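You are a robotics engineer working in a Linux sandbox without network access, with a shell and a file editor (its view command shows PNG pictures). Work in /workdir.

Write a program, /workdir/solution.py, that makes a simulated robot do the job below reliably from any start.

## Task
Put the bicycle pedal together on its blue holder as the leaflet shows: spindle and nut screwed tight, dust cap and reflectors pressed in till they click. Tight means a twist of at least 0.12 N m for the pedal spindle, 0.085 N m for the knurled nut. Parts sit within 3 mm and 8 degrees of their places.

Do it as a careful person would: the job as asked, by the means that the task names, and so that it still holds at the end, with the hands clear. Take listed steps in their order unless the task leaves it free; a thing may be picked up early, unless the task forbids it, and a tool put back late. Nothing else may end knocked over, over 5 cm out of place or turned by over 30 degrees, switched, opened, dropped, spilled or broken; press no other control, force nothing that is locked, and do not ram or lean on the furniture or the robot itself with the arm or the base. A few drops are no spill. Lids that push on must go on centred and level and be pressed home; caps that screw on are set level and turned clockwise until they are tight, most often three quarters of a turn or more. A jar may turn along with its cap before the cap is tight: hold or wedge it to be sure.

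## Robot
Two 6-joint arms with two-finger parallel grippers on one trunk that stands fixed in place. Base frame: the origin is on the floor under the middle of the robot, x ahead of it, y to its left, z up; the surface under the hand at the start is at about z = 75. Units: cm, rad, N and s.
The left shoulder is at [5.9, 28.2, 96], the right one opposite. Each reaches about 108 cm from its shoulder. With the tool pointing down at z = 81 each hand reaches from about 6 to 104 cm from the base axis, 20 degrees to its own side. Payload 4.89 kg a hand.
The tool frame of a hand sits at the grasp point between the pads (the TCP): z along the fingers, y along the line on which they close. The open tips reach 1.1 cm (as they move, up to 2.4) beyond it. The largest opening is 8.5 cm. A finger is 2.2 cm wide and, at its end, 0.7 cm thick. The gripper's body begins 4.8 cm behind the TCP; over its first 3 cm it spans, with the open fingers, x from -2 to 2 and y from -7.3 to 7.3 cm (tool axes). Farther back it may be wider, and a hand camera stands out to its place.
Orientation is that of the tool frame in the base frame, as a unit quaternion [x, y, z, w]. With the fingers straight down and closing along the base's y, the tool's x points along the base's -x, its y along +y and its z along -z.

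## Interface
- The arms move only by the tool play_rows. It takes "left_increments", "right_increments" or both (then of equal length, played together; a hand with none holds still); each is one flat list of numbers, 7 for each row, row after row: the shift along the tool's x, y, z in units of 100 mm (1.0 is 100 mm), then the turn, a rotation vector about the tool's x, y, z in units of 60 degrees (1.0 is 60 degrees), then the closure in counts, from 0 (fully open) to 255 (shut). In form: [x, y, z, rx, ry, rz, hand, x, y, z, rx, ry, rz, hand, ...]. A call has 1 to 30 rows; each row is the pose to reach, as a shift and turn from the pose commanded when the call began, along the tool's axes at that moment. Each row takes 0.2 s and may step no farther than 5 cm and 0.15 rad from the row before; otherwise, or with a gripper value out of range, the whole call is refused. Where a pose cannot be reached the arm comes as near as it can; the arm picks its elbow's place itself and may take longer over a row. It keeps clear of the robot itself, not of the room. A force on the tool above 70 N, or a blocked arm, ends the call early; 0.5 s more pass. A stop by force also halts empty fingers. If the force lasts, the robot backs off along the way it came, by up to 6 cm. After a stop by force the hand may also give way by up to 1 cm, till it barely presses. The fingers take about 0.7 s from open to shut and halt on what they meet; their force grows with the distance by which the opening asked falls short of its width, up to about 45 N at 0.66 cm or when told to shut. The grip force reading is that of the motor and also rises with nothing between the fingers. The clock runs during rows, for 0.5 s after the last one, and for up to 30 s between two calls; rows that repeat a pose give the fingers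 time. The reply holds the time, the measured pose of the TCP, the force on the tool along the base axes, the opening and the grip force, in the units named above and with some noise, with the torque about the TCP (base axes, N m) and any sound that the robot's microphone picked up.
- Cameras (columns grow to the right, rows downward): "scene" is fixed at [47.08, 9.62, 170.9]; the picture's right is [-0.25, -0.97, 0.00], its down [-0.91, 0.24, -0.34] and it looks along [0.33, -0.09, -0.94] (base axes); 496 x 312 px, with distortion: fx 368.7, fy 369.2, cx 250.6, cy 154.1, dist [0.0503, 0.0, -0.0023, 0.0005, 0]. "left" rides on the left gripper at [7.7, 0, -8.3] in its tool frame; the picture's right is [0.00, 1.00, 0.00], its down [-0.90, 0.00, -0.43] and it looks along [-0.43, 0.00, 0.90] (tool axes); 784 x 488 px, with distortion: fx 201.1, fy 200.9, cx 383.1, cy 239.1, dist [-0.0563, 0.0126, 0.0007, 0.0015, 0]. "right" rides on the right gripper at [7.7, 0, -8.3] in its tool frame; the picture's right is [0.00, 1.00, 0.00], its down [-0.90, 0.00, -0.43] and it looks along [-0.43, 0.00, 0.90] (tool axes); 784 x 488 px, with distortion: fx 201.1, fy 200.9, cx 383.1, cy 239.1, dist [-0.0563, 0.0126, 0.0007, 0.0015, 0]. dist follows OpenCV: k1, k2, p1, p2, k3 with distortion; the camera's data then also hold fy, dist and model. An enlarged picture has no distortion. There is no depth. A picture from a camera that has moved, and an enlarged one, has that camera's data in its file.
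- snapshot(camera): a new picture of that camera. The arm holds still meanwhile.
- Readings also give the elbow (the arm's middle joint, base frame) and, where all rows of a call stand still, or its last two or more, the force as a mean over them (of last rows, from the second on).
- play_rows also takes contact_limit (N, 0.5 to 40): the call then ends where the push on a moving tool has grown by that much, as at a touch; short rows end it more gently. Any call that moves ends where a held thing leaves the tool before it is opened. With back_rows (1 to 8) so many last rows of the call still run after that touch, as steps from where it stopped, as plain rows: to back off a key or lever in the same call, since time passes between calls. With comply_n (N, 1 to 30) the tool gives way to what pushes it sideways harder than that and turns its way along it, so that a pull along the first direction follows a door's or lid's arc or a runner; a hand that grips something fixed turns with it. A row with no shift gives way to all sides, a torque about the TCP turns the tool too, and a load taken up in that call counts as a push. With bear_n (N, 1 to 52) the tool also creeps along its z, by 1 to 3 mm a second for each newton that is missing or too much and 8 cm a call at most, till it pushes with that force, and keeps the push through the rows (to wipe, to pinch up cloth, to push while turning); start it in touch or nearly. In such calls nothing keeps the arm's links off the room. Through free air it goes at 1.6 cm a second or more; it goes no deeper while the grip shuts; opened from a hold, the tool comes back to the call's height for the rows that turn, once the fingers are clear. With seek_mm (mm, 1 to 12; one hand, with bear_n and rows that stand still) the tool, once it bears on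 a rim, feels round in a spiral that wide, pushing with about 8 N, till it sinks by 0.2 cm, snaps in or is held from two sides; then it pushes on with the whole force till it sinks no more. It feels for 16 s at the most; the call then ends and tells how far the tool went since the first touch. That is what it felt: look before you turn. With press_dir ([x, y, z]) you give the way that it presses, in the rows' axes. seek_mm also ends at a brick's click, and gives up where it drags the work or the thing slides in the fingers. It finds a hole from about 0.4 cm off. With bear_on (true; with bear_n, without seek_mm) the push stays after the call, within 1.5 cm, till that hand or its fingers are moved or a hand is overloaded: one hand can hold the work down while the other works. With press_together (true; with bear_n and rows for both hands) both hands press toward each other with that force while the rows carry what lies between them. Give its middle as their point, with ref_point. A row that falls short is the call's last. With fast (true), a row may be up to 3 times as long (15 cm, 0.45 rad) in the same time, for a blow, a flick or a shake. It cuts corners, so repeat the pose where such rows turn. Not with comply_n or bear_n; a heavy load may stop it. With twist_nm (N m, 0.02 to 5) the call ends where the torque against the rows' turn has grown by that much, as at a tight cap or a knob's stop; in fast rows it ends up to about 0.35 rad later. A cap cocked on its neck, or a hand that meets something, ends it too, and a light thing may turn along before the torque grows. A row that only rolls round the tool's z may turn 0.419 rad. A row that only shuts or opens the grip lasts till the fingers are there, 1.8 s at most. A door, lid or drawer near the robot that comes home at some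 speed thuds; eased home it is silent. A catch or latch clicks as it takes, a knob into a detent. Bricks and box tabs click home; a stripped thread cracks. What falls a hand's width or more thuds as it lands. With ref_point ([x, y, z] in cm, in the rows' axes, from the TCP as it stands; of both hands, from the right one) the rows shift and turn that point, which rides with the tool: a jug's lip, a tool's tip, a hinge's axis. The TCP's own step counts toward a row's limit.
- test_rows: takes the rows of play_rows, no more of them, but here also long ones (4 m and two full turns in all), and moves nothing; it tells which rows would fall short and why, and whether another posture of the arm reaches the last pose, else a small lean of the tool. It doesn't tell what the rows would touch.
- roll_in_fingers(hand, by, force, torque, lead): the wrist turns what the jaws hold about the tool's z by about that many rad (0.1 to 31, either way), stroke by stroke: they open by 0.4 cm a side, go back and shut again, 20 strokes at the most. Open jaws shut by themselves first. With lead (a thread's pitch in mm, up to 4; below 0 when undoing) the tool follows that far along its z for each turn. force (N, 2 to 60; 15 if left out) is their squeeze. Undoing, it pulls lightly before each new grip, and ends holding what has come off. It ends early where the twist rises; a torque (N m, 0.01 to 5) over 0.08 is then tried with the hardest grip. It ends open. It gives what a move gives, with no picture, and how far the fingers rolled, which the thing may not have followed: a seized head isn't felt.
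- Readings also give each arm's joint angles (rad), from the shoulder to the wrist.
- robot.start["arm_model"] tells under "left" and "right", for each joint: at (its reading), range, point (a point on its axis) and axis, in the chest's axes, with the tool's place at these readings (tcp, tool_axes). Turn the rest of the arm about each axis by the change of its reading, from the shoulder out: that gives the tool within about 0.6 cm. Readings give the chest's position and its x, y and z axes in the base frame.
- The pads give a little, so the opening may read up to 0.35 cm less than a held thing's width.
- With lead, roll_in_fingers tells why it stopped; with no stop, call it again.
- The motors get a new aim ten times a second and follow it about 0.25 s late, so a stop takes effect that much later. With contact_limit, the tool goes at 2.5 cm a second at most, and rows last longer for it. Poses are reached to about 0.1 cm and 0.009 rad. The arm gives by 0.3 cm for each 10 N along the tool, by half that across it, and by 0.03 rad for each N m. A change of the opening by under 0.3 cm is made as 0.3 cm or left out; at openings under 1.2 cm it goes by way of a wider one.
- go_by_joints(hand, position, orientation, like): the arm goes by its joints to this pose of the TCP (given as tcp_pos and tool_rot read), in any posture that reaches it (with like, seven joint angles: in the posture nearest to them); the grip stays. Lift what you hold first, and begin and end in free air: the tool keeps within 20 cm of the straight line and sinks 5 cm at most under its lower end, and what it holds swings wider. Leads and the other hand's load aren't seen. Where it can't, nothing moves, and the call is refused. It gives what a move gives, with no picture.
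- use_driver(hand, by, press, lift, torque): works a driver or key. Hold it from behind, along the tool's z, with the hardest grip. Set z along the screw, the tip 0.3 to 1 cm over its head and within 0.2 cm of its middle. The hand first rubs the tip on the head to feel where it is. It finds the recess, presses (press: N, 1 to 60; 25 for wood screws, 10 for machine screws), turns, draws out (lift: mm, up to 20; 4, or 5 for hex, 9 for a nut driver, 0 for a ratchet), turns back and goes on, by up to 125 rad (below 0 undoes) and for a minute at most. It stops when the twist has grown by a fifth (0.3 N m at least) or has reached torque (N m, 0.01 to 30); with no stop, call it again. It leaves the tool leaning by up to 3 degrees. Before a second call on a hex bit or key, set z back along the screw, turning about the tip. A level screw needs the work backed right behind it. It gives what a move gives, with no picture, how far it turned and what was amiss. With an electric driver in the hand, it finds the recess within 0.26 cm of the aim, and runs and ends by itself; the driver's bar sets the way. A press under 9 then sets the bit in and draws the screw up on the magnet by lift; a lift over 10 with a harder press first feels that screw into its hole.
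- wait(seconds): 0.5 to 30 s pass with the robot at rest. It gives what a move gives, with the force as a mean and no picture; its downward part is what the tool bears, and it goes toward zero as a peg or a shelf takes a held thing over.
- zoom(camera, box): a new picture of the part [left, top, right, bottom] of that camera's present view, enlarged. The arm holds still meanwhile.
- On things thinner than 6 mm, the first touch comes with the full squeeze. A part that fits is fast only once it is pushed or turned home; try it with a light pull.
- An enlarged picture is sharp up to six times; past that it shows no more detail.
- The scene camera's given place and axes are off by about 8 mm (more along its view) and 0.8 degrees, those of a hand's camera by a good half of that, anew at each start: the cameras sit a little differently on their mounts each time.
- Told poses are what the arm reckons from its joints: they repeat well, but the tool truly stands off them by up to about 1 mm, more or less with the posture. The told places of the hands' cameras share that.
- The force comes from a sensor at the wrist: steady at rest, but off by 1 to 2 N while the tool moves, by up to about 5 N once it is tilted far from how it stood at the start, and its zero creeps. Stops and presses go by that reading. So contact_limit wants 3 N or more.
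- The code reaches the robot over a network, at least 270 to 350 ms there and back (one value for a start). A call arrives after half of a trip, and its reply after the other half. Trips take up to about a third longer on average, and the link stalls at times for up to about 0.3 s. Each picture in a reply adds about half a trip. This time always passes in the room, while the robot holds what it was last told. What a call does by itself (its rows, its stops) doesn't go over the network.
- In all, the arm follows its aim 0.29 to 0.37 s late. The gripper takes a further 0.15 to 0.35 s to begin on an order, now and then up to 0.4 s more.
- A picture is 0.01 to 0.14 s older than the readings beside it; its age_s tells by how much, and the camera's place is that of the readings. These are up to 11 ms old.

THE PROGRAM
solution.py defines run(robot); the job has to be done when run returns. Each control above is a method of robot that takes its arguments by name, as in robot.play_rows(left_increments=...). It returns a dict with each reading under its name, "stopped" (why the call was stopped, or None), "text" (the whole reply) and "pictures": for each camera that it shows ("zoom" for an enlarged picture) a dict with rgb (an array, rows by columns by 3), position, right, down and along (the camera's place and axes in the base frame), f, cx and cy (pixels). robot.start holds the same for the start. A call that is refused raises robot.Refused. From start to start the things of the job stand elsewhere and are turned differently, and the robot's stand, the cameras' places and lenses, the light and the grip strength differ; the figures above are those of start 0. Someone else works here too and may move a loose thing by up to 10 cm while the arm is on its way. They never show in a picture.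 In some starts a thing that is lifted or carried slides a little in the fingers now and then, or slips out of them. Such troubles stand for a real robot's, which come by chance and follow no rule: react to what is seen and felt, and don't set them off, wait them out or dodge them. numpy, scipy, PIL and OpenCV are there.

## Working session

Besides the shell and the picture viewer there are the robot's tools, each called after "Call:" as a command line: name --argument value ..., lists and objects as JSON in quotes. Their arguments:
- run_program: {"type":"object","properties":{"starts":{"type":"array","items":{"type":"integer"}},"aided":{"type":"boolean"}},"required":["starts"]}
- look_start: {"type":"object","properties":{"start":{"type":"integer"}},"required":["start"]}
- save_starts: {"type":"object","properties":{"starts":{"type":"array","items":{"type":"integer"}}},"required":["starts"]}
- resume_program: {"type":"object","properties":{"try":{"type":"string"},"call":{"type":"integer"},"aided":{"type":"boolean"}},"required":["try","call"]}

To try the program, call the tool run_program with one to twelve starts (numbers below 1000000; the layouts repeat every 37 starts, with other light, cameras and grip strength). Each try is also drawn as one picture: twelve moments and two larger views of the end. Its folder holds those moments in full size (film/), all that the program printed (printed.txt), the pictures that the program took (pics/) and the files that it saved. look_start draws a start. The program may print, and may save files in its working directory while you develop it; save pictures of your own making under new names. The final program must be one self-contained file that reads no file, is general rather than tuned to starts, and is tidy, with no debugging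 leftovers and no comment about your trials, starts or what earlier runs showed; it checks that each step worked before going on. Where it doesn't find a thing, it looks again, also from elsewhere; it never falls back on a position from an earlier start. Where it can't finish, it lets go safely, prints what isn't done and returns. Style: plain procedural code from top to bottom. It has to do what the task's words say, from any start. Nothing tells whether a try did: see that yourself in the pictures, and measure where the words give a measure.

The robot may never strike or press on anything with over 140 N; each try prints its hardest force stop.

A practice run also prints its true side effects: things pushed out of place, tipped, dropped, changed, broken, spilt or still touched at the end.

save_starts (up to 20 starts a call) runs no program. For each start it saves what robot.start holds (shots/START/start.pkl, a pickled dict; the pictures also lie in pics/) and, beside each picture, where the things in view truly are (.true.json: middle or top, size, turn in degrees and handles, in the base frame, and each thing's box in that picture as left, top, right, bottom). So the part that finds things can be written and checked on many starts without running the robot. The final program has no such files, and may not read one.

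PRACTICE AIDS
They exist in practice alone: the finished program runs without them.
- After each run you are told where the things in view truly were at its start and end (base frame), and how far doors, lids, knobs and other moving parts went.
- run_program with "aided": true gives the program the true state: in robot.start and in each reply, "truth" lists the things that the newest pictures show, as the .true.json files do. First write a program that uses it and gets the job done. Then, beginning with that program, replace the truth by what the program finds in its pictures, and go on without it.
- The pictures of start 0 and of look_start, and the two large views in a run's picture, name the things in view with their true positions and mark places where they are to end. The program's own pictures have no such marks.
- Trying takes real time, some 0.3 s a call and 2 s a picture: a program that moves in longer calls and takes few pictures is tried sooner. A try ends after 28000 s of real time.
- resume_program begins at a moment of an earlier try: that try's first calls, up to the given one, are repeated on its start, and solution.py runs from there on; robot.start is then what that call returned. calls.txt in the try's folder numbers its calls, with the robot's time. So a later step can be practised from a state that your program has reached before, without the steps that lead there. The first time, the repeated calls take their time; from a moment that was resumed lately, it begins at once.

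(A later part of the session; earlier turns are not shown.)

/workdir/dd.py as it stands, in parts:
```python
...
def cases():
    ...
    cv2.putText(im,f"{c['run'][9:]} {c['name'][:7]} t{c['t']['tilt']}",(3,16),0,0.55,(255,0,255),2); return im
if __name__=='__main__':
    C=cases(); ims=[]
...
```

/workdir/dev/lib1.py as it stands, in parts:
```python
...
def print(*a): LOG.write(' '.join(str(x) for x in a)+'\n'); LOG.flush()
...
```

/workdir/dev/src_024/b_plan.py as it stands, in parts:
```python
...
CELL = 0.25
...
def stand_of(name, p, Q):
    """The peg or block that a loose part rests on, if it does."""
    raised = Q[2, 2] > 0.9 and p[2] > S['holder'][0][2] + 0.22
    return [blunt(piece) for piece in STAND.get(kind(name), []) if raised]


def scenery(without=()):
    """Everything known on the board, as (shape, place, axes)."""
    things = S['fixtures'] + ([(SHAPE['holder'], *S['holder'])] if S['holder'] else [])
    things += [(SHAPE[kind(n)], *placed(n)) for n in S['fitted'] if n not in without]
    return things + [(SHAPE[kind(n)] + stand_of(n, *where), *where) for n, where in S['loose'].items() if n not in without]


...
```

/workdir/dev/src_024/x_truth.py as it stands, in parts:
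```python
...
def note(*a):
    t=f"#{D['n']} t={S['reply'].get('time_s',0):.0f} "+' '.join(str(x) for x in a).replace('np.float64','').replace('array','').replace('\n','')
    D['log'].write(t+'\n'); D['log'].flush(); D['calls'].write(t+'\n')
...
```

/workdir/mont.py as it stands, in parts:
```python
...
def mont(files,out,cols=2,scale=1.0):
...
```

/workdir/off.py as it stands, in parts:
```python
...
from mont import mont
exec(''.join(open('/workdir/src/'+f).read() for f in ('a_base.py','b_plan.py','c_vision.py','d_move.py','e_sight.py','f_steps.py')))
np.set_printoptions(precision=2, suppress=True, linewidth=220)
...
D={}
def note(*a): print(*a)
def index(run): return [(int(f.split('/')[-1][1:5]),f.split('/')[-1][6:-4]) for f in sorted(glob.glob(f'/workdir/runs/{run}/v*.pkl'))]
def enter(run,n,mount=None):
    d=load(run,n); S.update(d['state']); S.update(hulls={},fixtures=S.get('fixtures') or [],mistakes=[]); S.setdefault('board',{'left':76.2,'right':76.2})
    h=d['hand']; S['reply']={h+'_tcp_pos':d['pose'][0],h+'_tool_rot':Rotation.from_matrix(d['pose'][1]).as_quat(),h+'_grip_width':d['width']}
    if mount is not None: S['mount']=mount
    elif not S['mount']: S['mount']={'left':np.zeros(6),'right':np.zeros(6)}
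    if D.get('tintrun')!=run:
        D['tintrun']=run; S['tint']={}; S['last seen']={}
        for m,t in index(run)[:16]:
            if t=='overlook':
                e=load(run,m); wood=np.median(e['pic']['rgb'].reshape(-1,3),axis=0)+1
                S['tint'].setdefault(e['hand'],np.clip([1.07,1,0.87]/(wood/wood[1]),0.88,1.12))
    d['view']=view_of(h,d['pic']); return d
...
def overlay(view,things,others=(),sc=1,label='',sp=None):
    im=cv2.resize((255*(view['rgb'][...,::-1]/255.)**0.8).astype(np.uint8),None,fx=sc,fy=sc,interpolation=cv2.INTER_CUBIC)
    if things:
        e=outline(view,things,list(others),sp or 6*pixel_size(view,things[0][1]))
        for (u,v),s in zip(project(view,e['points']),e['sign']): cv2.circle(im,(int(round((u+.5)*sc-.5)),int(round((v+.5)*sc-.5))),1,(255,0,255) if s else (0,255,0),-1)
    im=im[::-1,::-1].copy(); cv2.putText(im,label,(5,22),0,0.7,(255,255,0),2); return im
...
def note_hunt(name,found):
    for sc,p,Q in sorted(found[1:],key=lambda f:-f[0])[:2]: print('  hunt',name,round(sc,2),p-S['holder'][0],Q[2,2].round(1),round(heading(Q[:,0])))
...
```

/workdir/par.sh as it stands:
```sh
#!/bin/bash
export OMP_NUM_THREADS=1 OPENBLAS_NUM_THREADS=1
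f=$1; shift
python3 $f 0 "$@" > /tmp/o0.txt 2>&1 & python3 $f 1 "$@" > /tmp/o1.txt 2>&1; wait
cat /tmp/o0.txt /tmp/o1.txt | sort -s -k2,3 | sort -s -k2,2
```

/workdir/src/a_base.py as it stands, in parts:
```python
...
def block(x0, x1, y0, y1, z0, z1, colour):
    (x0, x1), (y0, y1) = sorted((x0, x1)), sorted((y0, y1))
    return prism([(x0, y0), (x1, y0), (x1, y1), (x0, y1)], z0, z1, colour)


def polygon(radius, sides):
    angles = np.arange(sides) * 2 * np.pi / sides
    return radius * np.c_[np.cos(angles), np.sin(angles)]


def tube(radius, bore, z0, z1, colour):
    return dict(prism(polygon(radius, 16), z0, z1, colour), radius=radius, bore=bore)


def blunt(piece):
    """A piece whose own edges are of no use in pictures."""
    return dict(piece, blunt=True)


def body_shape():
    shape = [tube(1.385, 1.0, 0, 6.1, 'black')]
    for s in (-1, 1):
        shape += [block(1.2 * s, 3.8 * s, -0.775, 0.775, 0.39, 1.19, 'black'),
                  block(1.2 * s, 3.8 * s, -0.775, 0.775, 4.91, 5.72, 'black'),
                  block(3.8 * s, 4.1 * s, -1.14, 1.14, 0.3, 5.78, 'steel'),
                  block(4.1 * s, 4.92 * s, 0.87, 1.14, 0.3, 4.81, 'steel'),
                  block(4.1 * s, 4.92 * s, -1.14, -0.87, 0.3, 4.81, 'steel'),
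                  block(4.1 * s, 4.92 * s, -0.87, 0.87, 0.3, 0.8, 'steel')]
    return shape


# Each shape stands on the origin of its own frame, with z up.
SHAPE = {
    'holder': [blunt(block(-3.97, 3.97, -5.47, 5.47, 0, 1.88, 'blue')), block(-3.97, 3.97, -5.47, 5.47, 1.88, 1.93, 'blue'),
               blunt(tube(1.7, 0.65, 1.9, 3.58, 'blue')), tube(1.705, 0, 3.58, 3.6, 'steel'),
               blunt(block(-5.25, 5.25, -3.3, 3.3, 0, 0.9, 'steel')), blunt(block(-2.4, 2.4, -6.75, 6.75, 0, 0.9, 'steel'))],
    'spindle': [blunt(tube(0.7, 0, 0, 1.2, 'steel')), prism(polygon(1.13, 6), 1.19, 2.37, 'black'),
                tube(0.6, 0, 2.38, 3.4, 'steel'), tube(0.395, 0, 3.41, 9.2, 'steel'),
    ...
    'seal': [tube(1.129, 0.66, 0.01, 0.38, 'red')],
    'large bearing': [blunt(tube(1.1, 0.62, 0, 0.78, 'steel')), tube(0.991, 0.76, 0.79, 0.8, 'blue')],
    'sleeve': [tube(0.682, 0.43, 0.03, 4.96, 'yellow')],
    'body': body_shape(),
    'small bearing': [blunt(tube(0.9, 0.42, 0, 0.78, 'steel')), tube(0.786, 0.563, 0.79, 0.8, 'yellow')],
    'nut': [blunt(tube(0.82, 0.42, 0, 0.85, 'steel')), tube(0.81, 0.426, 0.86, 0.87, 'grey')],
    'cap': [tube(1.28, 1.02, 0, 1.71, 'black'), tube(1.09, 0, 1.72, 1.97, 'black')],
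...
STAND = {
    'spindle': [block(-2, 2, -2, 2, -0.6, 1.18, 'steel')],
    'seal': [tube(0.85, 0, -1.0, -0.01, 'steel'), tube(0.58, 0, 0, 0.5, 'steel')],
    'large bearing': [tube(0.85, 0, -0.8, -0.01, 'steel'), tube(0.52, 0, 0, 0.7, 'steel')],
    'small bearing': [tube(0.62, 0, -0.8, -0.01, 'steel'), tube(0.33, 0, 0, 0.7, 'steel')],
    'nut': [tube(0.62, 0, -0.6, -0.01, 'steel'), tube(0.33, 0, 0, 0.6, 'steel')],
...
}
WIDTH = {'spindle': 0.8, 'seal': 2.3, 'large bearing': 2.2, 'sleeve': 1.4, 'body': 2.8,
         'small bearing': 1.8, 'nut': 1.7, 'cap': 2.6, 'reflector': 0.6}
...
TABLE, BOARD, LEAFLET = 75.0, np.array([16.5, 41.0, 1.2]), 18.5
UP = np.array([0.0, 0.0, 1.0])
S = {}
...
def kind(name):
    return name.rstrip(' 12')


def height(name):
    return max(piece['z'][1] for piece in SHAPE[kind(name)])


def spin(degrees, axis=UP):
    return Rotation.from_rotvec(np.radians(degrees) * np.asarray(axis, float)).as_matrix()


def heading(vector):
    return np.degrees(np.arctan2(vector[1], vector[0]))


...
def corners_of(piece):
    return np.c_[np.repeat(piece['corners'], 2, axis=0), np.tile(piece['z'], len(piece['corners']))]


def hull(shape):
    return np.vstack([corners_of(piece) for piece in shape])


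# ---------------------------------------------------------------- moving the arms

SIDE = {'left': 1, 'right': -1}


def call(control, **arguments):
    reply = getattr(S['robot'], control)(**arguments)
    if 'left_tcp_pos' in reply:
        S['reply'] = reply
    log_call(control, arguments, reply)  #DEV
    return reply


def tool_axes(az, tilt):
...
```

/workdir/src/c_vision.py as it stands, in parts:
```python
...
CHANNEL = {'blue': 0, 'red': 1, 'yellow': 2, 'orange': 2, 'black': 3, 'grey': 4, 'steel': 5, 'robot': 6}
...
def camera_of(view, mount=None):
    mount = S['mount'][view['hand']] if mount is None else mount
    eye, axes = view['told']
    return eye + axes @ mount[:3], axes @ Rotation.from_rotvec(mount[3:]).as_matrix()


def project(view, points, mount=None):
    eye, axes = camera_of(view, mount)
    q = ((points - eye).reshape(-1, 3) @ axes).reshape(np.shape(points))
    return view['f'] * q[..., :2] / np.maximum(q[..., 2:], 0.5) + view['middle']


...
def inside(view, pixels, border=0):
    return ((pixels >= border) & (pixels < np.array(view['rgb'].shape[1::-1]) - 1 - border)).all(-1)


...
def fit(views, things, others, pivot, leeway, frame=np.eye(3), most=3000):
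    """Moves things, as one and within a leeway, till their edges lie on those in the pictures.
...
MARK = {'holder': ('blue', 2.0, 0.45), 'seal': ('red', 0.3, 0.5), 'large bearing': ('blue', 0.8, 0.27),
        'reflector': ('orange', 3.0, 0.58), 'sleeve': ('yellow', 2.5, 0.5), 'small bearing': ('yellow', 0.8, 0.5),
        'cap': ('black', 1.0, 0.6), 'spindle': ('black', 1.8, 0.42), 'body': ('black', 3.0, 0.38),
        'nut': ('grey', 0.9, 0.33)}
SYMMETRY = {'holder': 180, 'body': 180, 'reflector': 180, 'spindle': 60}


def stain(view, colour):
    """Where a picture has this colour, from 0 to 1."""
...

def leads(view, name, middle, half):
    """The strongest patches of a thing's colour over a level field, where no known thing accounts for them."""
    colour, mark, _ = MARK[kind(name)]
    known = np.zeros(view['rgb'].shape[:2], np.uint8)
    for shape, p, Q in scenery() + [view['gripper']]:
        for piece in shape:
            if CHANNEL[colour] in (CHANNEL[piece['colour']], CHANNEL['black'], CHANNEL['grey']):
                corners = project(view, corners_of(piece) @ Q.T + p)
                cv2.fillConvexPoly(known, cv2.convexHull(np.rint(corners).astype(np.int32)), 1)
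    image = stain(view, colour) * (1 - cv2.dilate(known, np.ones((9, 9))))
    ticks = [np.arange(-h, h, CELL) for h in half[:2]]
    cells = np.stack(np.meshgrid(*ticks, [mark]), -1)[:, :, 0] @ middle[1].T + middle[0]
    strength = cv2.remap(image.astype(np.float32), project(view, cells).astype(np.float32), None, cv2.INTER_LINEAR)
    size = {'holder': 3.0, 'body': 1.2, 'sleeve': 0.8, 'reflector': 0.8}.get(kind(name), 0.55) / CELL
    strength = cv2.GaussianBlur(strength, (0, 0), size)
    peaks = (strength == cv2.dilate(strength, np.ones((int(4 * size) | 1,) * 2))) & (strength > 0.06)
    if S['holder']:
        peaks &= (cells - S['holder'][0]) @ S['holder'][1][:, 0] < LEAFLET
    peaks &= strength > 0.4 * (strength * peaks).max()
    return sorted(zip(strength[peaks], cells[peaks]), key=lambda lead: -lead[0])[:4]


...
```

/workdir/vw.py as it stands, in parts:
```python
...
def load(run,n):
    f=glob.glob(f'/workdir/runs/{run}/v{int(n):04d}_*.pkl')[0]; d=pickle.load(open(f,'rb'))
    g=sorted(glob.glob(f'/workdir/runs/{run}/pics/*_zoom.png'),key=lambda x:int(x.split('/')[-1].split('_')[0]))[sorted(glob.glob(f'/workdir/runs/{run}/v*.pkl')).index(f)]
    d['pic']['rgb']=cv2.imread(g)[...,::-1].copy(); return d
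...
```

```bash
sleep 420; cat /tmp/all.txt | cut -c1-110; cat /tmp/o?.txt | wc -l
```

```text
37 body           s1 0.22 0.42 other end 0.42 [ 0.27 -0.02  0.21] tilt 80.3/99 74s BAD
40 body           s1 0.39 0.41 other end 0.38 [-0.15 -0.03  0.17] tilt 1.0/0 67s 
43 body           s1 0.20 0.30 other end 0.26 [-0.1   0.02  0.13] tilt 89.1/90 69s 
48 body           s1 0.27 0.39 other end 0.35 [-0.05 -0.01  0.16] tilt 90.0/90 67s 
7 body           s1 0.46 0.50 other end 0.46 [0.15 0.03 0.24] tilt 0.1/0 64s 
38 body           s1 0.23 0.36 other end 0.23 [ 0.04 -0.16  0.08] tilt 83.0/82 71s 
41 body           s1 0.20 0.20 other end 0.20 [-0.99  2.25  4.08] tilt 65.4/90 67s BAD
45 body           s1 0.32 0.40 other end 0.39 [-0.08 -0.11  0.03] tilt 88.9/90 68s 
50 body           s1 0.41 0.44 other end 0.41 [ 0.07 -0.03  0.03] tilt 0.3/0 65s 
38 cap            s1 0.70 0.71 other end 0.55 [ 0.02 -0.06  0.09] tilt 89.0/90 17s 
41 cap            s1 0.74 0.77 other end 0.57 [ 0.15 -0.04  0.08] tilt 88.3/90 16s 
45 cap            s1 0.61 0.67 other end 0.57 [-0.17  0.06 -0.03] tilt 2.2/0 15s 
50 cap            s1 0.68 0.73 other end 0.59 [ 0.   -0.03 -0.12] tilt 2.0/0 17s 
37 cap            s1 0.75 0.78 other end 0.50 [-0.04  0.11  0.13] tilt 90.2/90 18s 
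40 cap            s1 0.63 0.72 other end 0.64 [-0.05  0.01  0.03] tilt 2.6/0 14s 
43 cap            s1 0.68 0.71 other end 0.64 [-0.07 -0.04  0.13] tilt 177.1/180 16s 
48 cap            s1 0.69 0.72 other end 0.69 [-0.01 -0.01  0.09] tilt 177.5/180 16s 
7 cap            s1 0.61 0.70 other end 0.66 [-0.1  -0.01 -0.03] tilt 176.5/180 15s 
37 large bearing  s1 0.79 0.79 other end 0.00 [0.02 0.01 0.11] tilt 0.7/0 9s 
40 large bearing  s1 0.89 0.89 other end 0.00 [ 0.14 -0.    0.16] tilt 0.4/0 8s 
43 large bearing  s1 0.85 0.86 other end 0.00 [-0.11 -0.01  0.12] tilt 0.6/0 9s 
50 large bearing  s1 0.84 0.89 other end 0.00 [-0.04 -0.08 -0.  ] tilt 27.4/27 7s 
38 large bearing  s1 0.84 0.83 other end 0.00 [ 0.04 -0.02  0.1 ] tilt 0.5/0 8s 
41 large bearing  s1 0.77 0.77 other end 0.00 [0.14 0.02 0.09] tilt 0.3/0 8s 
45 large bearing  s1 0.86 0.87 other end 0.00 [-0.09 -0.08  0.04] tilt 0.4/180 8s 
7 large bearing  s1 0.88 0.89 other end 0.00 [-0.05 -0.05  0.02] tilt 0.4/0 7s 
37 nut            s1 0.67 0.68 other end 0.32 [0.1  0.1  0.08] tilt 2.2/0 6s 
40 nut            s1 0.63 0.63 other end 0.40 [-0.01 -0.01  0.09] tilt 3.6/180 5s 
43 nut            s1 0.69 0.71 other end 0.43 [-0.06  0.01  0.18] tilt 3.1/0 5s 
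48 nut            s1 0.44 0.56 other end 0.12 [-2.33  0.42 -0.41] tilt 122.9/90 5s BAD
7 nut            s1 0.73 0.74 other end 0.44 [-0.06 -0.1   0.01] tilt 2.4/0 5s 
38 nut            s1 0.68 0.69 other end 0.39 [ 0.04 -0.12  0.06] tilt 4.0/0 6s 
41 nut            s1 0.70 0.71 other end 0.38 [0.11 0.1  0.04] tilt 2.7/0 5s 
45 nut            s1 0.58 0.57 other end 0.41 [-0.05  0.08  0.06] tilt 3.8/180 6s 
50 nut            s1 0.42 0.45 other end 0.43 [ 0.07 -0.16 -0.14] tilt 141.6/35 5s 
40 reflector 1    s1 0.52 0.55 other end 0.54 [0.   0.07 0.17] tilt 89.7/90 28s 
43 reflector 1    s1 0.43 0.45 other end 0.45 [-0.02 -0.03  0.16] tilt 1.3/0 25s 
48 reflector 1    s1 0.52 0.56 other end 0.55 [-0.08 -0.07  0.15] tilt 89.0/90 31s 
7 reflector 1    s1 0.46 0.49 other end 0.48 [ 0.12 -0.09  0.18] tilt 89.9/90 33s 
37 reflector 1    s1 0.51 0.61 other end 0.61 [0.09 0.11 0.07] tilt 90.6/90 32s 
41 reflector 1    s1 0.55 0.60 other end 0.60 [0.02 0.14 0.05] tilt 91.4/90 31s 
45 reflector 1    s1 0.53 0.59 other end 0.57 [-0.07  0.12  0.07] tilt 88.9/90 32s 
50 reflector 1    s1 0.49 0.51 other end 0.49 [ 0.03  0.01 -0.08] tilt 90.5/90 32s 
40 reflector 2    s1 0.47 0.60 other end 0.59 [-0.03  0.04  0.06] tilt 92.3/90 28s 
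43 reflector 2    s1 0.59 0.60 other end 0.60 [-0.18  0.02  0.17] tilt 90.4/90 25s 
48 reflector 2    s1 0.58 0.58 other end 0.58 [-0.03  0.    0.09] tilt 89.7/90 30s 
7 reflector 2    s1 0.45 0.45 other end 0.45 [ 0.16 -0.05  0.17] tilt 2.3/0 28s 
37 reflector 2    s1 0.55 0.61 other end 0.59 [0.01 0.13 0.08] tilt 90.1/90 33s 
41 reflector 2    s1 0.62 0.62 other end 0.61 [0.04 0.16 0.02] tilt 90.0/90 27s 
45 reflector 2    s1 0.48 0.57 other end 0.57 [-0.09  0.09  0.04] tilt 90.1/90 29s 
50 reflector 2    s1 0.49 0.52 other end 0.51 [ 0.03 -0.07 -0.05] tilt 89.0/90 30s 
38 seal           s1 0.79 0.80 other end 0.80 [-0.01 -0.07  0.09] tilt 0.8/0 6s 
41 seal           s1 0.85 0.86 other end 0.85 [0.04 0.12 0.04] tilt 1.0/180 6s 
45 seal           s1 0.48 0.49 other end 0.49 [-0.16  0.13  0.14] tilt 179.3/180 7s 
50 seal           s1 0.83 0.84 other end 0.84 [ 0.05 -0.03 -0.01] tilt 179.3/0 6s 
37 seal           s1 0.69 0.85 other end 0.85 [0.02 0.06 0.17] tilt 155.8/24 6s 
40 seal           s1 0.80 0.80 other end 0.80 [-0.1   0.02  0.14] tilt 0.2/180 6s 
43 seal           s1 0.86 0.87 other end 0.87 [-0.1  -0.02  0.17] tilt 0.3/0 8s 
48 seal           s1 0.86 0.86 other end 0.86 [-0.06  0.01  0.15] tilt 0.1/0 7s 
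7 seal           s1 0.72 0.73 other end 0.73 [-0.08 -0.04  0.05] tilt 0.5/0 5s 
37 sleeve         s1 0.68 0.67 other end 0.67 [ 0.02  0.09 -0.01] tilt 89.1/90 8s 
40 sleeve         s1 0.72 0.71 other end 0.71 [ 0.16 -0.09  0.14] tilt 89.4/90 10s 
45 sleeve         s1 0.66 0.67 other end 0.67 [-0.06 -0.06 -0.01] tilt 90.4/90 10s 
50 sleeve         s1 0.59 0.60 other end 0.60 [-0.11  0.   -0.01] tilt 0.3/0 8s 
38 sleeve         s1 0.56 0.58 other end 0.58 [-0.02 -0.08  0.03] tilt 0.6/0 9s 
43 sleeve         s1 0.70 0.71 other end 0.71 [-0.02  0.01  0.16] tilt 89.0/90 8s 
48 sleeve         s1 0.60 0.60 other end 0.60 [-0.04 -0.06  0.14] tilt 0.4/0 8s 
7 sleeve         s1 0.63 0.64 other end 0.64 [-0.09 -0.07 -0.03] tilt 0.7/0 8s 
37 small bearing  s1 0.91 0.91 other end 0.00 [0.03 0.03 0.11] tilt 1.2/0 6s 
41 small bearing  s1 0.79 0.79 other end 0.00 [ 0.11 -0.02  0.1 ] tilt 1.2/180 5s 
45 small bearing  s1 0.88 0.88 other end 0.00 [-0.09 -0.1   0.08] tilt 1.3/0 6s 
50 small bearing  s1 0.88 0.89 other end 0.00 [-0.03 -0.04  0.03] tilt 1.3/0 5s 
38 small bearing  s1 0.88 0.88 other end 0.00 [ 0.02 -0.04  0.11] tilt 0.7/0 6s 
43 small bearing  s1 0.80 0.80 other end 0.00 [-0.07  0.    0.22] tilt 1.4/0 5s 
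48 small bearing  s1 0.75 0.75 other end 0.00 [-0.09 -0.05  0.13] tilt 0.7/0 6s 
7 small bearing  s1 0.82 0.82 other end 0.00 [-0.11 -0.04  0.1 ] tilt 1.5/0 6s 
37 spindle        s1 0.42 0.48 other end 0.09 [-0.    0.04  0.02] tilt 94.8/94 14s 
40 spindle        s1 0.45 0.45 other end 0.16 [-1.03 -6.82  0.21] tilt 90.5/92 14s BAD
43 spindle        s1 0.41 0.54 other end 0.15 [-0.12 -0.04  0.14] tilt 30.9/31 18s 
48 spindle        s1 0.54 0.55 other end 0.12 [-0.06 -0.01  0.22] tilt 0.2/0 17s 
38 spindle        s1 0.25 0.24 other end 0.10 [-4.35  5.8  -0.58] tilt 28.9/0 12s BAD
41 spindle        s1 0.39 0.40 other end 0.13 [0.16 0.06 0.13] tilt 0.1/0 16s 
45 spindle        s1 0.28 0.35 other end 0.19 [-0.06 -0.02  0.21] tilt 92.6/95 14s 
50 spindle        s1 0.36 0.40 other end 0.14 [5.82 3.54 0.55] tilt 85.4/94 14s BAD
84
```

```bash
cd /workdir/src; python3 - <<'EOF'
def sub(f,a,b,n=1):
    s=open(f).read(); assert a in s,(f,a); open(f,'w').write(s.replace(a,b) if n==0 else s.replace(a,b,n))
sub('a_base.py',"""    'large bearing': [blunt(tube(1.1, 0.62, 0, 0.78, 'steel')), tube(0.991, 0.76, 0.79, 0.8, 'blue')],""",
"""    'large bearing': ring_shape(1.1, 0.62, 0.8, (0.991, 0.76), 'blue'),""")
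sub('a_base.py',"""    'small bearing': [blunt(tube(0.9, 0.42, 0, 0.78, 'steel')), tube(0.786, 0.563, 0.79, 0.8, 'yellow')],
    'nut': [blunt(tube(0.82, 0.42, 0, 0.85, 'steel')), tube(0.81, 0.426, 0.86, 0.87, 'grey')],""",
"""    'small bearing': ring_shape(0.9, 0.42, 0.8, (0.786, 0.563), 'yellow'),
    'nut': ring_shape(0.82, 0.42, 0.87, (0.81, 0.426), 'grey'),""")
sub('a_base.py',"def body_shape():",'''def ring_shape(radius, bore, top, band, colour):
    """A ring that mirrors its surroundings, except for a band on each face."""
    return [blunt(tube(radius, bore, 0.02, top - 0.02, 'steel')), tube(*band, top - 0.01, top, colour),
            tube(*band, 0, 0.01, colour)]


def body_shape():''')
sub('a_base.py',"WIDTH = {","""# The turn after which a shape that is not round looks the same, and the parts whose two ends differ.
SYMMETRY = {'holder': 180, 'body': 180, 'reflector': 180, 'spindle': 60}
ONE_WAY_UP = ('spindle', 'body', 'cap')
WIDTH = {""")
sub('a_base.py',"""def hull(shape):
    return np.vstack([corners_of(piece) for piece in shape])
""",'''def hull(shape):
    return np.vstack([corners_of(piece) for piece in shape])


def depth_below(name, Q):
    """How far a part with these axes reaches below its origin."""
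    return -(hull(SHAPE[kind(name)]) @ Q[2]).min()


def end_for_end(name, p, Q):
    return p + Q[:, 2] * height(name), Q * [1, -1, -1]


def swung(start, end):
    """The least turn that takes one direction to another."""
    return Rotation.align_vectors([end], [start])[0].as_matrix()
''')
s=open('c_vision.py').read()
s=s.replace("SYMMETRY = {'holder': 180, 'body': 180, 'reflector': 180, 'spindle': 60}\n","")
a=s.index('def leads(')
s=s[:a]+'''def silhouette(view, things, wanted):
    """The pixels of the wanted pieces of some things."""
    mask = np.zeros(view['rgb'].shape[:2], np.uint8)
    for shape, p, Q in things:
        for piece in filter(wanted, shape):
            corners = project(view, corners_of(piece) @ Q.T + p)
            cv2.fillConvexPoly(mask, cv2.convexHull(np.rint(corners).astype(np.int32)), 1)
    return mask


def leads(view, name, middle, half):
    """The strongest patches of a thing's colour over a level field, where no known thing accounts for them."""
    colour, mark, _ = MARK[kind(name)]
    things, wider = scenery() + [view['gripper']], np.ones((9, 9))
    known = silhouette(view, things, lambda piece: colour in ('black', 'grey') or CHANNEL[piece['colour']] == CHANNEL[colour])
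    image = stain(view, colour) * (1 - cv2.dilate(known, wider))
    if name in S['last seen'] and colour in ('black', 'grey', 'blue'):
        plate = cv2.erode(silhouette(view, things, lambda piece: piece is PLATE), wider)
        upon = silhouette(view, things, lambda piece: piece['colour'] != 'blue' and piece not in FENCE)
        image = np.maximum(image, plate * (1 - cv2.dilate(upon, wider)) * np.clip(1 - 1.5 * view['maps'][..., 0], 0, 1))
    ticks = [np.arange(-h, h, CELL) for h in half[:2]]
    cells = np.stack(np.meshgrid(*ticks, [mark]), -1)[:, :, 0] @ middle[1].T + middle[0]
    strength = cv2.remap(image.astype(np.float32), project(view, cells).astype(np.float32), None, cv2.INTER_LINEAR)
    size = {'holder': 3.0, 'body': 1.2, 'sleeve': 0.8, 'reflector': 0.8}.get(kind(name), 0.55) / CELL
    strength = cv2.GaussianBlur(strength, (0, 0), size)
    peaks = (strength == cv2.dilate(strength, np.ones((int(4 * size) | 1,) * 2))) & (strength > 0.06)
    if S['holder']:
        peaks &= (cells - S['holder'][0]) @ S['holder'][1][:, 0] < LEAFLET
    peaks &= strength > 0.4 * (strength * peaks).max()
    return sorted(zip(strength[peaks], cells[peaks]), key=lambda lead: -lead[0])[:4]


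def floor_under(hand, points):
    """Height of the table, the board or the holder's plate under some points."""
    p, Q = S['holder']
    out = np.abs((points - p) @ Q)[..., :2]
    on_plate = (out < PLATE['corners'].max(0) - 0.3).all(-1)
    return S['board'][hand] - BOARD[2] * (out > BOARD[:2] + 0.3).any(-1) + PLATE['z'][1] * on_plate


def in_line(view, name, sighted, z, axes):
    """The place of a part's mark, were it in line with a sighted point while the part's origin is at height z."""
    eye = camera_of(view)[0]
    return eye + (sighted - eye) * (z + axes[2, 2] * MARK[kind(name)][1] - eye[2]) / (sighted[2] - eye[2])


def size_up(view, name, sighted, z, axes, reach):
    """Fits a part that rests at a height with its mark in line with a sighted point; gives (score, place, axes)."""
    pivot = in_line(view, name, sighted, z, axes)
    p = pivot - axes[:, 2] * MARK[kind(name)][1]
    swing = 16 * (kind(name) in SYMMETRY or abs(axes[2, 2]) < 0.9)
    ((p, Q),), score = fit([view], [(SHAPE[kind(name)] + stand_of(name, p, axes), p, axes)], scenery(), pivot,
                           (reach, reach, 0, 0, 0, swing))
    ends = project(view, np.array([p, p + Q[:, 2] * height(name)]))
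    return score * (0.5 + 0.5 * inside(view, ends, 8).mean()), p, Q


def standing_heights(name):
    """How high above the board an undisturbed part may stand, each height with the trust in it."""
    return [(0, 1.0)] + [(-piece['z'][0], 1.12) for piece in STAND.get(kind(name), [])[:1]]


def hunt(views, name):
    """Looks for an upright part in some pictures of the board and maps it if it shows clearly."""
    found = [(0.0, None, None)]
    for view in views:
        for strength, sighted in leads(view, name, S['holder'], BOARD):
            for z, trust in standing_heights(name):
                for yaw in range(0, SYMMETRY.get(kind(name), 1), 30):
                    score, p, Q = size_up(view, name, sighted, S['board'][view['hand']] + z, spin(yaw),
                                          3.0 if height(name) > 4 else 1.0)
                    found.append((score * trust * (0.8 + 0.3 * strength), p, Q))
    score, p, Q = max(found, key=lambda option: option[0])
    note_hunt(name, found)  #DEV
    if score > MARK[kind(name)][2]:
        S['loose'][name] = p, Q


def attitudes(name):
    """Axes spread over all the ways in which a fallen part may stand, lean or lie."""
    k = kind(name)
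    ways = [spin(yaw) * [1, s, s] for yaw in range(0, SYMMETRY.get(k, 1), 30) for s in (1, -1)[:1 + (k in ('body', 'cap'))]]
    for lean in {'body': (30, 60, 90, 120), 'cap': (30, 60, 90, 120, 150)}.get(k, (30, 60, 90)):
        for yaw in range(0, 180 if lean == 90 and k not in ONE_WAY_UP else 360, 30):
            rolls = {'reflector': (0, 90), 'body': (90,), 'spindle': (30,)}.get(k, (0,))
            ways += [spin(yaw) @ spin(lean, (0, 1, 0)) @ spin(roll) for roll in rolls]
    return ways


def make_out(views, name, sighted):
    """Finds how a part lies near a sighted point, from views on several sides; gives (score, place, axes)."""
    shape, hand = SHAPE[kind(name)], views[0]['hand']
    others = [thing for thing in scenery() if np.linalg.norm((thing[1] - sighted)[:2]) < 14]

    def trial(p, Q, pivot, leeway, frame, most, shape=shape):
        ((p, Q),), score = fit(views, [(shape, p, Q)], others, pivot, leeway, frame, most)
        corners = hull(shape) @ Q.T + p
        gap = (corners[:, 2] - floor_under(hand, corners)).min()
        shown = np.mean([inside(view, project(view, corners)) for view in views])
        return score * shown * (1 - 0.6 * np.clip(-gap - 0.15, 0, 1) - 0.3 * np.clip(gap - 0.3, 0, 0.4)), p, Q

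    def polish(p, Q, reach, swing, most=3000, shape=shape):
        leeway = (reach, reach, reach, swing, swing, swing * (kind(name) in SYMMETRY))
        return trial(p, Q, p + Q[:, 2] * height(name) / 2, leeway, Q, most, shape)

    found, reach = [], 1.2 + 0.8 * (height(name) > 4) + (name == 'body')
    for floor in set(floor_under(hand, sighted + np.c_[2.5 * polygon(1, 8), np.zeros(8)])):
        for Q in attitudes(name):
            pivot = in_line(views[0], name, sighted, floor + 0.5 + depth_below(name, Q), Q)
            leeway = (reach, reach, 0.7, 0, 0, 16 * (kind(name) in SYMMETRY or abs(Q[2, 2]) < 0.9))
            found.append(trial(pivot - Q[:, 2] * MARK[kind(name)][1], Q, pivot, leeway, np.eye(3), 250))
    found.sort(key=lambda option: -option[0])
    _, p, Q = max((polish(p, Q, 0.4, 16, 400) for _, p, Q in found[:6]), key=lambda option: option[0])
    ends = [polish(p, Q, 0.15, 5), polish(*end_for_end(name, p, Q), 0.3, 5)]
    note('ends', name, [round(end[0], 2) for end in ends])  #DEV
    if name == 'body':
        slots = [piece if piece['corners'][:, 0].max() - piece['corners'][:, 0].min() == 4.92 - 4.1 else blunt(piece) for piece in shape]
        note('slots', [round(polish(*end[1:], 0.02, 0.1, shape=slots)[0], 2) for end in ends])  #DEV
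        return max(ends, key=lambda end: polish(*end[1:], 0.02, 0.1, shape=slots)[0])
    return max(ends, key=lambda option: option[0])


def settled(hand, name, p, Q):
    """The exact place of a part that was seen about standing or lying on a flat; None if it leans on something."""
    up = Q[2]
    if kind(name) in ('body', 'reflector') or abs(up[2]) > 0.7:
        ideal = np.sign(up) * (np.abs(up) == np.abs(up).max())
    else:
        ideal = np.r_[up[:2] / np.linalg.norm(up[:2]), -0.075 * (name == 'spindle')]
    if np.degrees(np.linalg.norm(ideal - up)) > (3.5 if height(name) > 4 else 8):
        return None
    middle = p + Q[:, 2] * height(name) / 2
    Q = swung(Q @ ideal, UP) @ Q
    p = middle - Q[:, 2] * height(name) / 2
    z = floor_under(hand, middle) + depth_below(name, Q)
    return np.r_[p[:2], z if abs(z - p[2]) < 0.35 else p[2] - 0.1], Q
'''
open('c_vision.py','w').write(s)
s=open('a_base.py').read()
a=s.index("    'holder': [blunt"); b=s.index("    'spindle': [blunt")
s=s[:a]+"""    'holder': [blunt(block(-3.97, 3.97, -5.47, 5.47, 0, 1.88, 'blue')), PLATE, *FENCE,
               blunt(tube(1.7, 0.65, 1.9, 3.58, 'blue')), tube(1.705, 0, 3.58, 3.6, 'steel')],
"""+s[b:]
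s=s.replace("# Each shape stands","""PLATE = block(-3.97, 3.97, -5.47, 5.47, 1.88, 1.93, 'blue')
FENCE = [blunt(block(-5.25, 5.25, -3.3, 3.3, 0, 0.9, 'steel')), blunt(block(-2.4, 2.4, -6.75, 6.75, 0, 0.9, 'steel'))]
# Each shape stands""")
open('a_base.py','w').write(s)
sub('c_vision.py',"piece['colour'] != 'blue' and piece not in FENCE","piece['colour'] != 'blue' and piece['z'] != FENCE[0]['z']")
EOF
cd /workdir; cat > ex2.py <<'EOF'
from dd import *
import off
off.note=lambda *a:D.setdefault('notes',[]).append(' '.join(str(x).replace('np.float64','') for x in a))
def prep(c,k):
    d=enter(c['run'],k); S['fixtures']=[f for f in S['fixtures'] if max(pc['z'][1] for pc in f[0])<13]
    return d['view']
def lead_rank(c):
    v=prep(c,c['far']); name=c['name']; ctr=np.array(c['t']['centre'])
    L=leads(v,name,S['holder'],BOARD)
    eye=camera_of(v)[0]
    def dist(s): 
        q=eye+(s-eye)*(ctr[2]-eye[2])/(s[2]-eye[2]); return np.linalg.norm(q-ctr)
    return [(round(float(s),2),round(dist(p),1)) for s,p in L],L,v
if __name__=='__main__':
    for c in sorted(cases(),key=lambda c:c['name']):
        r=lead_rank(c)[0]; ok=[i for i,(s,d) in enumerate(r) if d<(5 if c['name']=='spindle' else 1.2 if height(c['name'])<3 else 2.2)]
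        if ok[:1]!=[0]: print(c['run'][9:],c['name'],str(r).replace('np.float64',''),ok)
EOF
python3 ex2.py
```

```text
41 body [(0.93, (2.9)), (0.38, (28.4))] []
41 cap [(0.67, (30.0)), (0.61, (29.3)), (0.6, (34.5)), (0.41, (30.1))] []
50 nut [(0.35, (17.1)), (0.24, (0.1)), (0.16, (24.8))] [1]
7 nut [(0.75, (13.8)), (0.4, (0.1))] [1]
40 reflector 1 [(0.3, (13.9)), (0.2, (0.5))] [1]
40 reflector 2 [(0.57, (6.1)), (0.46, (0.7)), (0.3, (16.5))] [1]
41 reflector 2 [(0.62, (9.8)), (0.25, (0.3))] [1]
43 reflector 2 [(0.28, (12.9)), (0.27, (9.9)), (0.25, (0.5))] [2]
45 reflector 2 [(0.64, (6.4)), (0.28, (0.3))] [1]
48 reflector 2 [(0.61, (6.2)), (0.31, (1.1)), (0.29, (19.7))] [1]
50 reflector 2 [(0.51, (2.9)), (0.21, (26.1))] []
7 reflector 2 [(0.59, (6.9)), (0.37, (0.8)), (0.28, (19.4))] [1]
37 small bearing [(0.87, (9.3)), (0.79, (15.3))] []
38 small bearing [(0.77, (17.2))] []
41 small bearing [(0.88, (17.4)), (0.78, (31.3))] []
43 small bearing [(0.8, (7.1)), (0.56, (9.7))] []
45 small bearing [(0.85, (10.0)), (0.76, (17.8))] []
48 small bearing [(0.79, (17.1))] []
50 small bearing [(0.86, (9.8)), (0.61, (19.6))] []
7 small bearing [(0.79, (16.4)), (0.62, (19.8))] []
37 spindle [(0.76, (22.2)), (0.72, (3.2)), (0.63, (17.9)), (0.59, (21.8))] [1]
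38 spindle [(0.88, (14.9)), (0.86, (9.0)), (0.64, (10.0)), (0.51, (18.8))] []
41 spindle [(0.62, (17.7)), (0.61, (12.0)), (0.48, (2.0)), (0.45, (9.4))] [2]
43 spindle [(0.77, (18.8)), (0.69, (4.5)), (0.63, (8.5)), (0.6, (14.6))] [1]
```

```bash
cd /workdir; sed -i "s/    peaks &= strength > 0.4 \* (strength \* peaks).max()/    peaks \&= strength > (0.15 if name in S['last seen'] else 0.4) * (strength * peaks).max()/" src/c_vision.py
python3 - <<'EOF'
s=open('/workdir/ex2.py').read()
s=s[:s.index('def prep')]+'''import ex1
OLD=pickle.load(open('ex1_0.pkl','rb'))+pickle.load(open('ex1_1.pkl','rb'))
def prep(c,k):
    d=enter(c['run'],k); S['fixtures']=[f for f in S['fixtures'] if max(pc['z'][1] for pc in f[0])<13]
    for o,score,p,Q in OLD:
        if o['run']==c['run'] and o['far']<c['far']:
            if np.linalg.norm(p+Q[:,2]*height(o['name'])/2-o['t']['centre'])>1: p,Q=np.array(o['t']['centre'])-UP*height(o['name'])/2,np.eye(3)
            S['loose'][o['name']]=p,Q
    return d['view']
def lead_rank(c):
    v=prep(c,c['far']); name=c['name']; ctr=np.array(c['t']['centre'])
    last=np.r_[S['last seen'][name][:2],76.2]
    L=leads(v,name,(last,S['holder'][1]),(16,16))
    eye=camera_of(v)[0]
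    def dist(s): 
        q=eye+(s-eye)*(ctr[2]-eye[2])/(s[2]-eye[2]); return np.linalg.norm(q-ctr)
    r=[(round(float(s),2),round(float(dist(p)),1)) for s,p in L]
    ok=[i for i,(s,d) in enumerate(r) if d<(5 if c['name']=='spindle' else 1.2 if height(c['name'])<3 else 3)]
    return r,ok,L,v
if __name__=='__main__':
    for c in sorted(cases(),key=lambda c:c['name']):
        r,ok,L,v=lead_rank(c)
        if ok[:1]!=[0]: print(c['run'][9:],c['name'],r,ok,np.array(c['t']['centre'])-S['last seen'][c['name']])
'''
open('/workdir/ex2.py','w').write(s)
EOF
python3 ex2.py
```

```text
Traceback (most recent call last):
  File "/workdir/ex2.py", line 25, in <module>
    r,ok,L,v=lead_rank(c)
             ~~~~~~~~~^^^
  File "/workdir/ex2.py", line 15, in lead_rank
    last=np.r_[S['last seen'][name][:2],76.2]
               ~~~~~~~~~~~~~~^^^^^^
KeyError: 'body'
```

```bash
cd /workdir; sed -i "s/    if D.get('tintrun')!=run:/    if 'tint' not in d['state'] and D.get('tintrun')!=run:/" off.py; python3 ex2.py
```

```text
41 body [(0.95, 3.7), (0.17, 18.6)] [] [ 13.85  -0.32 -18.75]
41 cap [(0.45, 1.2), (0.35, 29.8), (0.17, 23.3)] [] [-12.25   7.27 -15.91]
40 nut [(0.17, 11.7), (0.07, 13.0)] [] [ -1.31  -8.67 -16.41]
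7 nut [(0.74, 13.9), (0.4, 0.2), (0.13, 10.3)] [1] [ -1.43  -8.55 -16.34]
40 reflector 2 [(0.57, 6.3), (0.46, 0.3)] [1] [  0.93  -8.57 -19.8 ]
50 reflector 2 [(0.46, 3.2)] [] [ -1.2   -5.1  -19.88]
41 small bearing [(0.87, 29.5), (0.26, 0.2)] [1] [ -9.86  -6.48 -16.19]
38 spindle [(0.9, 8.9), (0.66, 2.1), (0.57, 9.7), (0.43, 17.1)] [1] [  1.     4.33 -16.84]
41 spindle [(0.51, 11.7), (0.5, 9.5), (0.48, 1.9), (0.45, 19.9)] [2] [  1.31   6.44 -17.86]
```

```bash
cd /workdir; cat > ex3.py <<'EOF'
from ex2 import *
def one(c):
    name=c['name']; t=c['t']; ctr=np.array(t['centre']); D['notes']=[]
    views=[prep(c,k) for k in c['near']]
    L=leads(views[0],name,(np.r_[ctr[:2],76.2],S['holder'][1]),(5,5))
    if not L: return print(c['run'][9:],name,'no lead',flush=True)
    t0=time.time(); score,p,Q=make_out(views,name,L[0][1])
    e=p+Q[:,2]*height(name)/2-ctr; tilt=np.degrees(np.arccos(Q[2,2]))
    dt=min(abs(tilt-t['tilt']),abs(180-tilt-t['tilt']) if kind(name) not in ONE_WAY_UP else 999)
    st=settled(views[0]['hand'],name,p,Q)
    print(c['run'][9:],f"{name:14s} {score:.2f}",e,f"tilt {tilt:.0f}/{t['tilt']} {time.time()-t0:.0f}s",'leans' if st is None else f"dz {(st[0]+st[1][:,2]*height(name)/2-ctr)[2]:.2f}",D['notes'] if name in ONE_WAY_UP else '',round(heading(Q[:,2])) if name=='body' else '','BAD' if np.linalg.norm(e)>0.35 or dt>6 else '',flush=True)
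    return c,score,p,Q
if __name__=='__main__':
    cv2.setNumThreads(1)
    k=int(sys.argv[1]); C=sorted(cases(),key=lambda c:c['name'])
    if len(sys.argv)>2: C=[c for c in C if any(a in c['run'][9:]+':'+c['name'] for a in sys.argv[2:])]
    pickle.dump([one(c) for c in C[k::2]],open(f'ex3_{k}.pkl','wb'))
EOF
./par.sh ex3.py body cap nut spindle 45:seal 7:seal 37:seal 50:large 38:small 43:small > /tmp/all.txt; cat /tmp/all.txt
```

```text
41 body           0.14 [ 0.45  0.   -0.55] tilt 95/90 64s leans ['ends body [(0.14), (0.14)]', 'slots [(0.18), (0.14)]'] 65 BAD
43 body           0.34 [-0.1   0.02  0.13] tilt 89/90 65s leans ['ends body [(0.34), (0.29)]', 'slots [(0.43), (0.31)]'] -88 
48 body           0.36 [ 0.21 -0.19  0.17] tilt 91/90 39s dz 0.05 ['ends body [(0.36), (0.36)]', 'slots [(0.36), (0.3)]'] 146 
38 body           0.36 [ 0.03 -0.16  0.06] tilt 82/82 39s leans ['ends body [(0.31), (0.36)]', 'slots [(0.21), (0.26)]'] 164 
45 body           0.40 [-0.08 -0.11  0.03] tilt 89/90 40s dz 0.00 ['ends body [(0.4), (0.39)]', 'slots [(0.27), (0.24)]'] 20 
37 body           0.41 [ 0.28 -0.02  0.19] tilt 100/99 41s leans ['ends body [(0.42), (0.41)]', 'slots [(0.42), (0.44)]'] 151 
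40 body           0.41 [-0.15 -0.03  0.17] tilt 1/0 38s dz 0.09 ['ends body [(0.41), (0.38)]', 'slots [(0.25), (0.22)]'] -4 
50 body           0.44 [ 0.07 -0.03  0.03] tilt 0/0 40s dz 0.04 ['ends body [(0.44), (0.41)]', 'slots [(0.2), (0.15)]'] 78 
7 body           0.50 [0.14 0.03 0.24] tilt 0/0 37s dz 0.17 ['ends body [(0.5), (0.46)]', 'slots [(0.27), (0.22)]'] 15 
45 cap            0.67 [-0.16  0.06 -0.04] tilt 3/0 20s dz -0.03 ['ends cap [(0.67), (0.56)]']  
7 cap            0.70 [-0.1  -0.01 -0.03] tilt 176/180 20s dz -0.04 ['ends cap [(0.7), (0.66)]']  
38 cap            0.71 [ 0.02 -0.06  0.09] tilt 89/90 22s dz 0.07 ['ends cap [(0.71), (0.55)]']  
40 cap            0.72 [-0.05  0.01  0.03] tilt 3/0 19s dz 0.03 ['ends cap [(0.72), (0.63)]']  
43 cap            0.72 [-0.07 -0.04  0.13] tilt 177/180 37s dz 0.07 ['ends cap [(0.72), (0.69)]']  
50 cap            0.73 [ 0.   -0.03 -0.12] tilt 2/0 21s dz -0.02 ['ends cap [(0.73), (0.59)]']  
48 cap            0.73 [-0.   -0.01  0.09] tilt 177/180 21s dz 0.05 ['ends cap [(0.73), (0.71)]']  
41 cap            0.77 [ 0.15 -0.04  0.08] tilt 88/90 20s dz -0.02 ['ends cap [(0.77), (0.57)]']  
37 cap            0.78 [-0.04  0.11  0.13] tilt 90/90 23s dz 0.08 ['ends cap [(0.78), (0.5)]']  
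50 large bearing  0.88 [-0.04 -0.08 -0.  ] tilt 153/27 20s leans   
48 nut            0.27 [ 0.79 -0.16 -0.03] tilt 83/90 10s dz -0.02   BAD
50 nut            0.44 [ 0.02 -0.04 -0.03] tilt 148/35 9s leans   
40 nut            0.50 [ 0.03 -0.01  0.05] tilt 174/180 7s dz 0.08   BAD
45 nut            0.54 [-0.05  0.07  0.06] tilt 3/180 9s dz 0.02   
37 nut            0.65 [0.1  0.09 0.08] tilt 3/0 11s dz 0.13   
38 nut            0.66 [ 0.04 -0.12  0.06] tilt 176/0 11s dz 0.12   
43 nut            0.67 [-0.06  0.02  0.18] tilt 177/0 10s dz 0.12   
41 nut            0.68 [0.12 0.09 0.04] tilt 4/0 10s dz 0.08   
7 nut            0.69 [-0.06 -0.11  0.01] tilt 177/0 9s dz 0.01   
45 seal           0.50 [-0.16  0.13  0.13] tilt 0/180 10s dz -0.10   
7 seal           0.73 [-0.08 -0.04  0.06] tilt 180/0 13s dz -0.04   
37 seal           0.84 [0.02 0.06 0.17] tilt 24/24 15s leans   
43 small bearing  0.82 [-0.07  0.    0.22] tilt 1/0 12s dz 0.01   
38 small bearing  0.89 [ 0.02 -0.04  0.11] tilt 179/0 14s dz 0.01   
45 spindle        0.35 [-0.06 -0.02  0.21] tilt 93/95 15s dz 0.06 ['ends spindle [(0.35), (0.17)]']  
50 spindle        0.39 [-0.1  -0.    0.01] tilt 95/94 15s dz 0.10 ['ends spindle [(0.39), (0.13)]']  
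41 spindle        0.40 [0.16 0.06 0.13] tilt 0/0 31s dz 0.03 ['ends spindle [(0.4), (0.13)]']  
40 spindle        0.42 [ 0.14 -0.05  0.16] tilt 92/92 16s dz 0.12 ['ends spindle [(0.42), (0.09)]']  
37 spindle        0.48 [-0.    0.04  0.02] tilt 95/94 17s dz 0.17 ['ends spindle [(0.48), (0.09)]']  
38 spindle        0.51 [ 0.02 -0.12  0.17] tilt 0/0 30s dz 0.04 ['ends spindle [(0.51), (0.15)]']  
48 spindle        0.55 [-0.06 -0.01  0.22] tilt 0/0 17s dz 0.07 ['ends spindle [(0.55), (0.13)]']  
43 spindle        0.58 [-0.12 -0.04  0.14] tilt 31/31 18s leans ['ends spindle [(0.58), (0.16)]']  
```

```bash
cd /workdir; cat > t14.py <<'EOF'
from ex3 import *
R=[r for k in (0,1) for r in pickle.load(open(f'ex3_{k}.pkl','rb')) if r]
ims=[]
for c,score,p,Q in R:
    if (c['run'][9:],c['name']) in (('41','body'),('43','body')):
        for k in c['near']: ims.append(overlay(prep(c,k),[(SHAPE[kind(c['name'])],p,Q)]))
mont(ims,'/workdir/pics/m.png',3,0.6)
SHAPE['nut']=[tube(0.82,0.43,0,0.87,'grey')]
for c in cases():
    if c['name']=='nut': one(c)
EOF
python3 t14.py
```

```text
37 nut            0.37 [0.09 0.09 0.09] tilt 1/0 7s dz 0.13   
38 nut            0.36 [-0.06 -0.16  0.7 ] tilt 24/0 7s leans   BAD
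40 nut            0.28 [-1.02 -0.93  0.64] tilt 119/180 5s leans   BAD
41 nut            0.39 [ 0.13 -0.    0.17] tilt 161/0 6s leans   BAD
43 nut            0.39 [-0.01  0.04  0.23] tilt 168/0 6s leans   BAD
45 nut            0.34 [-0.06  0.19  0.27] tilt 22/180 6s leans   BAD
48 nut            0.42 [ 0.03 -0.1   0.12] tilt 86/90 6s dz -0.02   
50 nut            0.42 [ 0.03 -0.05 -0.07] tilt 34/35 6s leans   
7 nut            0.41 [ 0.06 -0.12  0.08] tilt 160/0 6s leans   BAD
```

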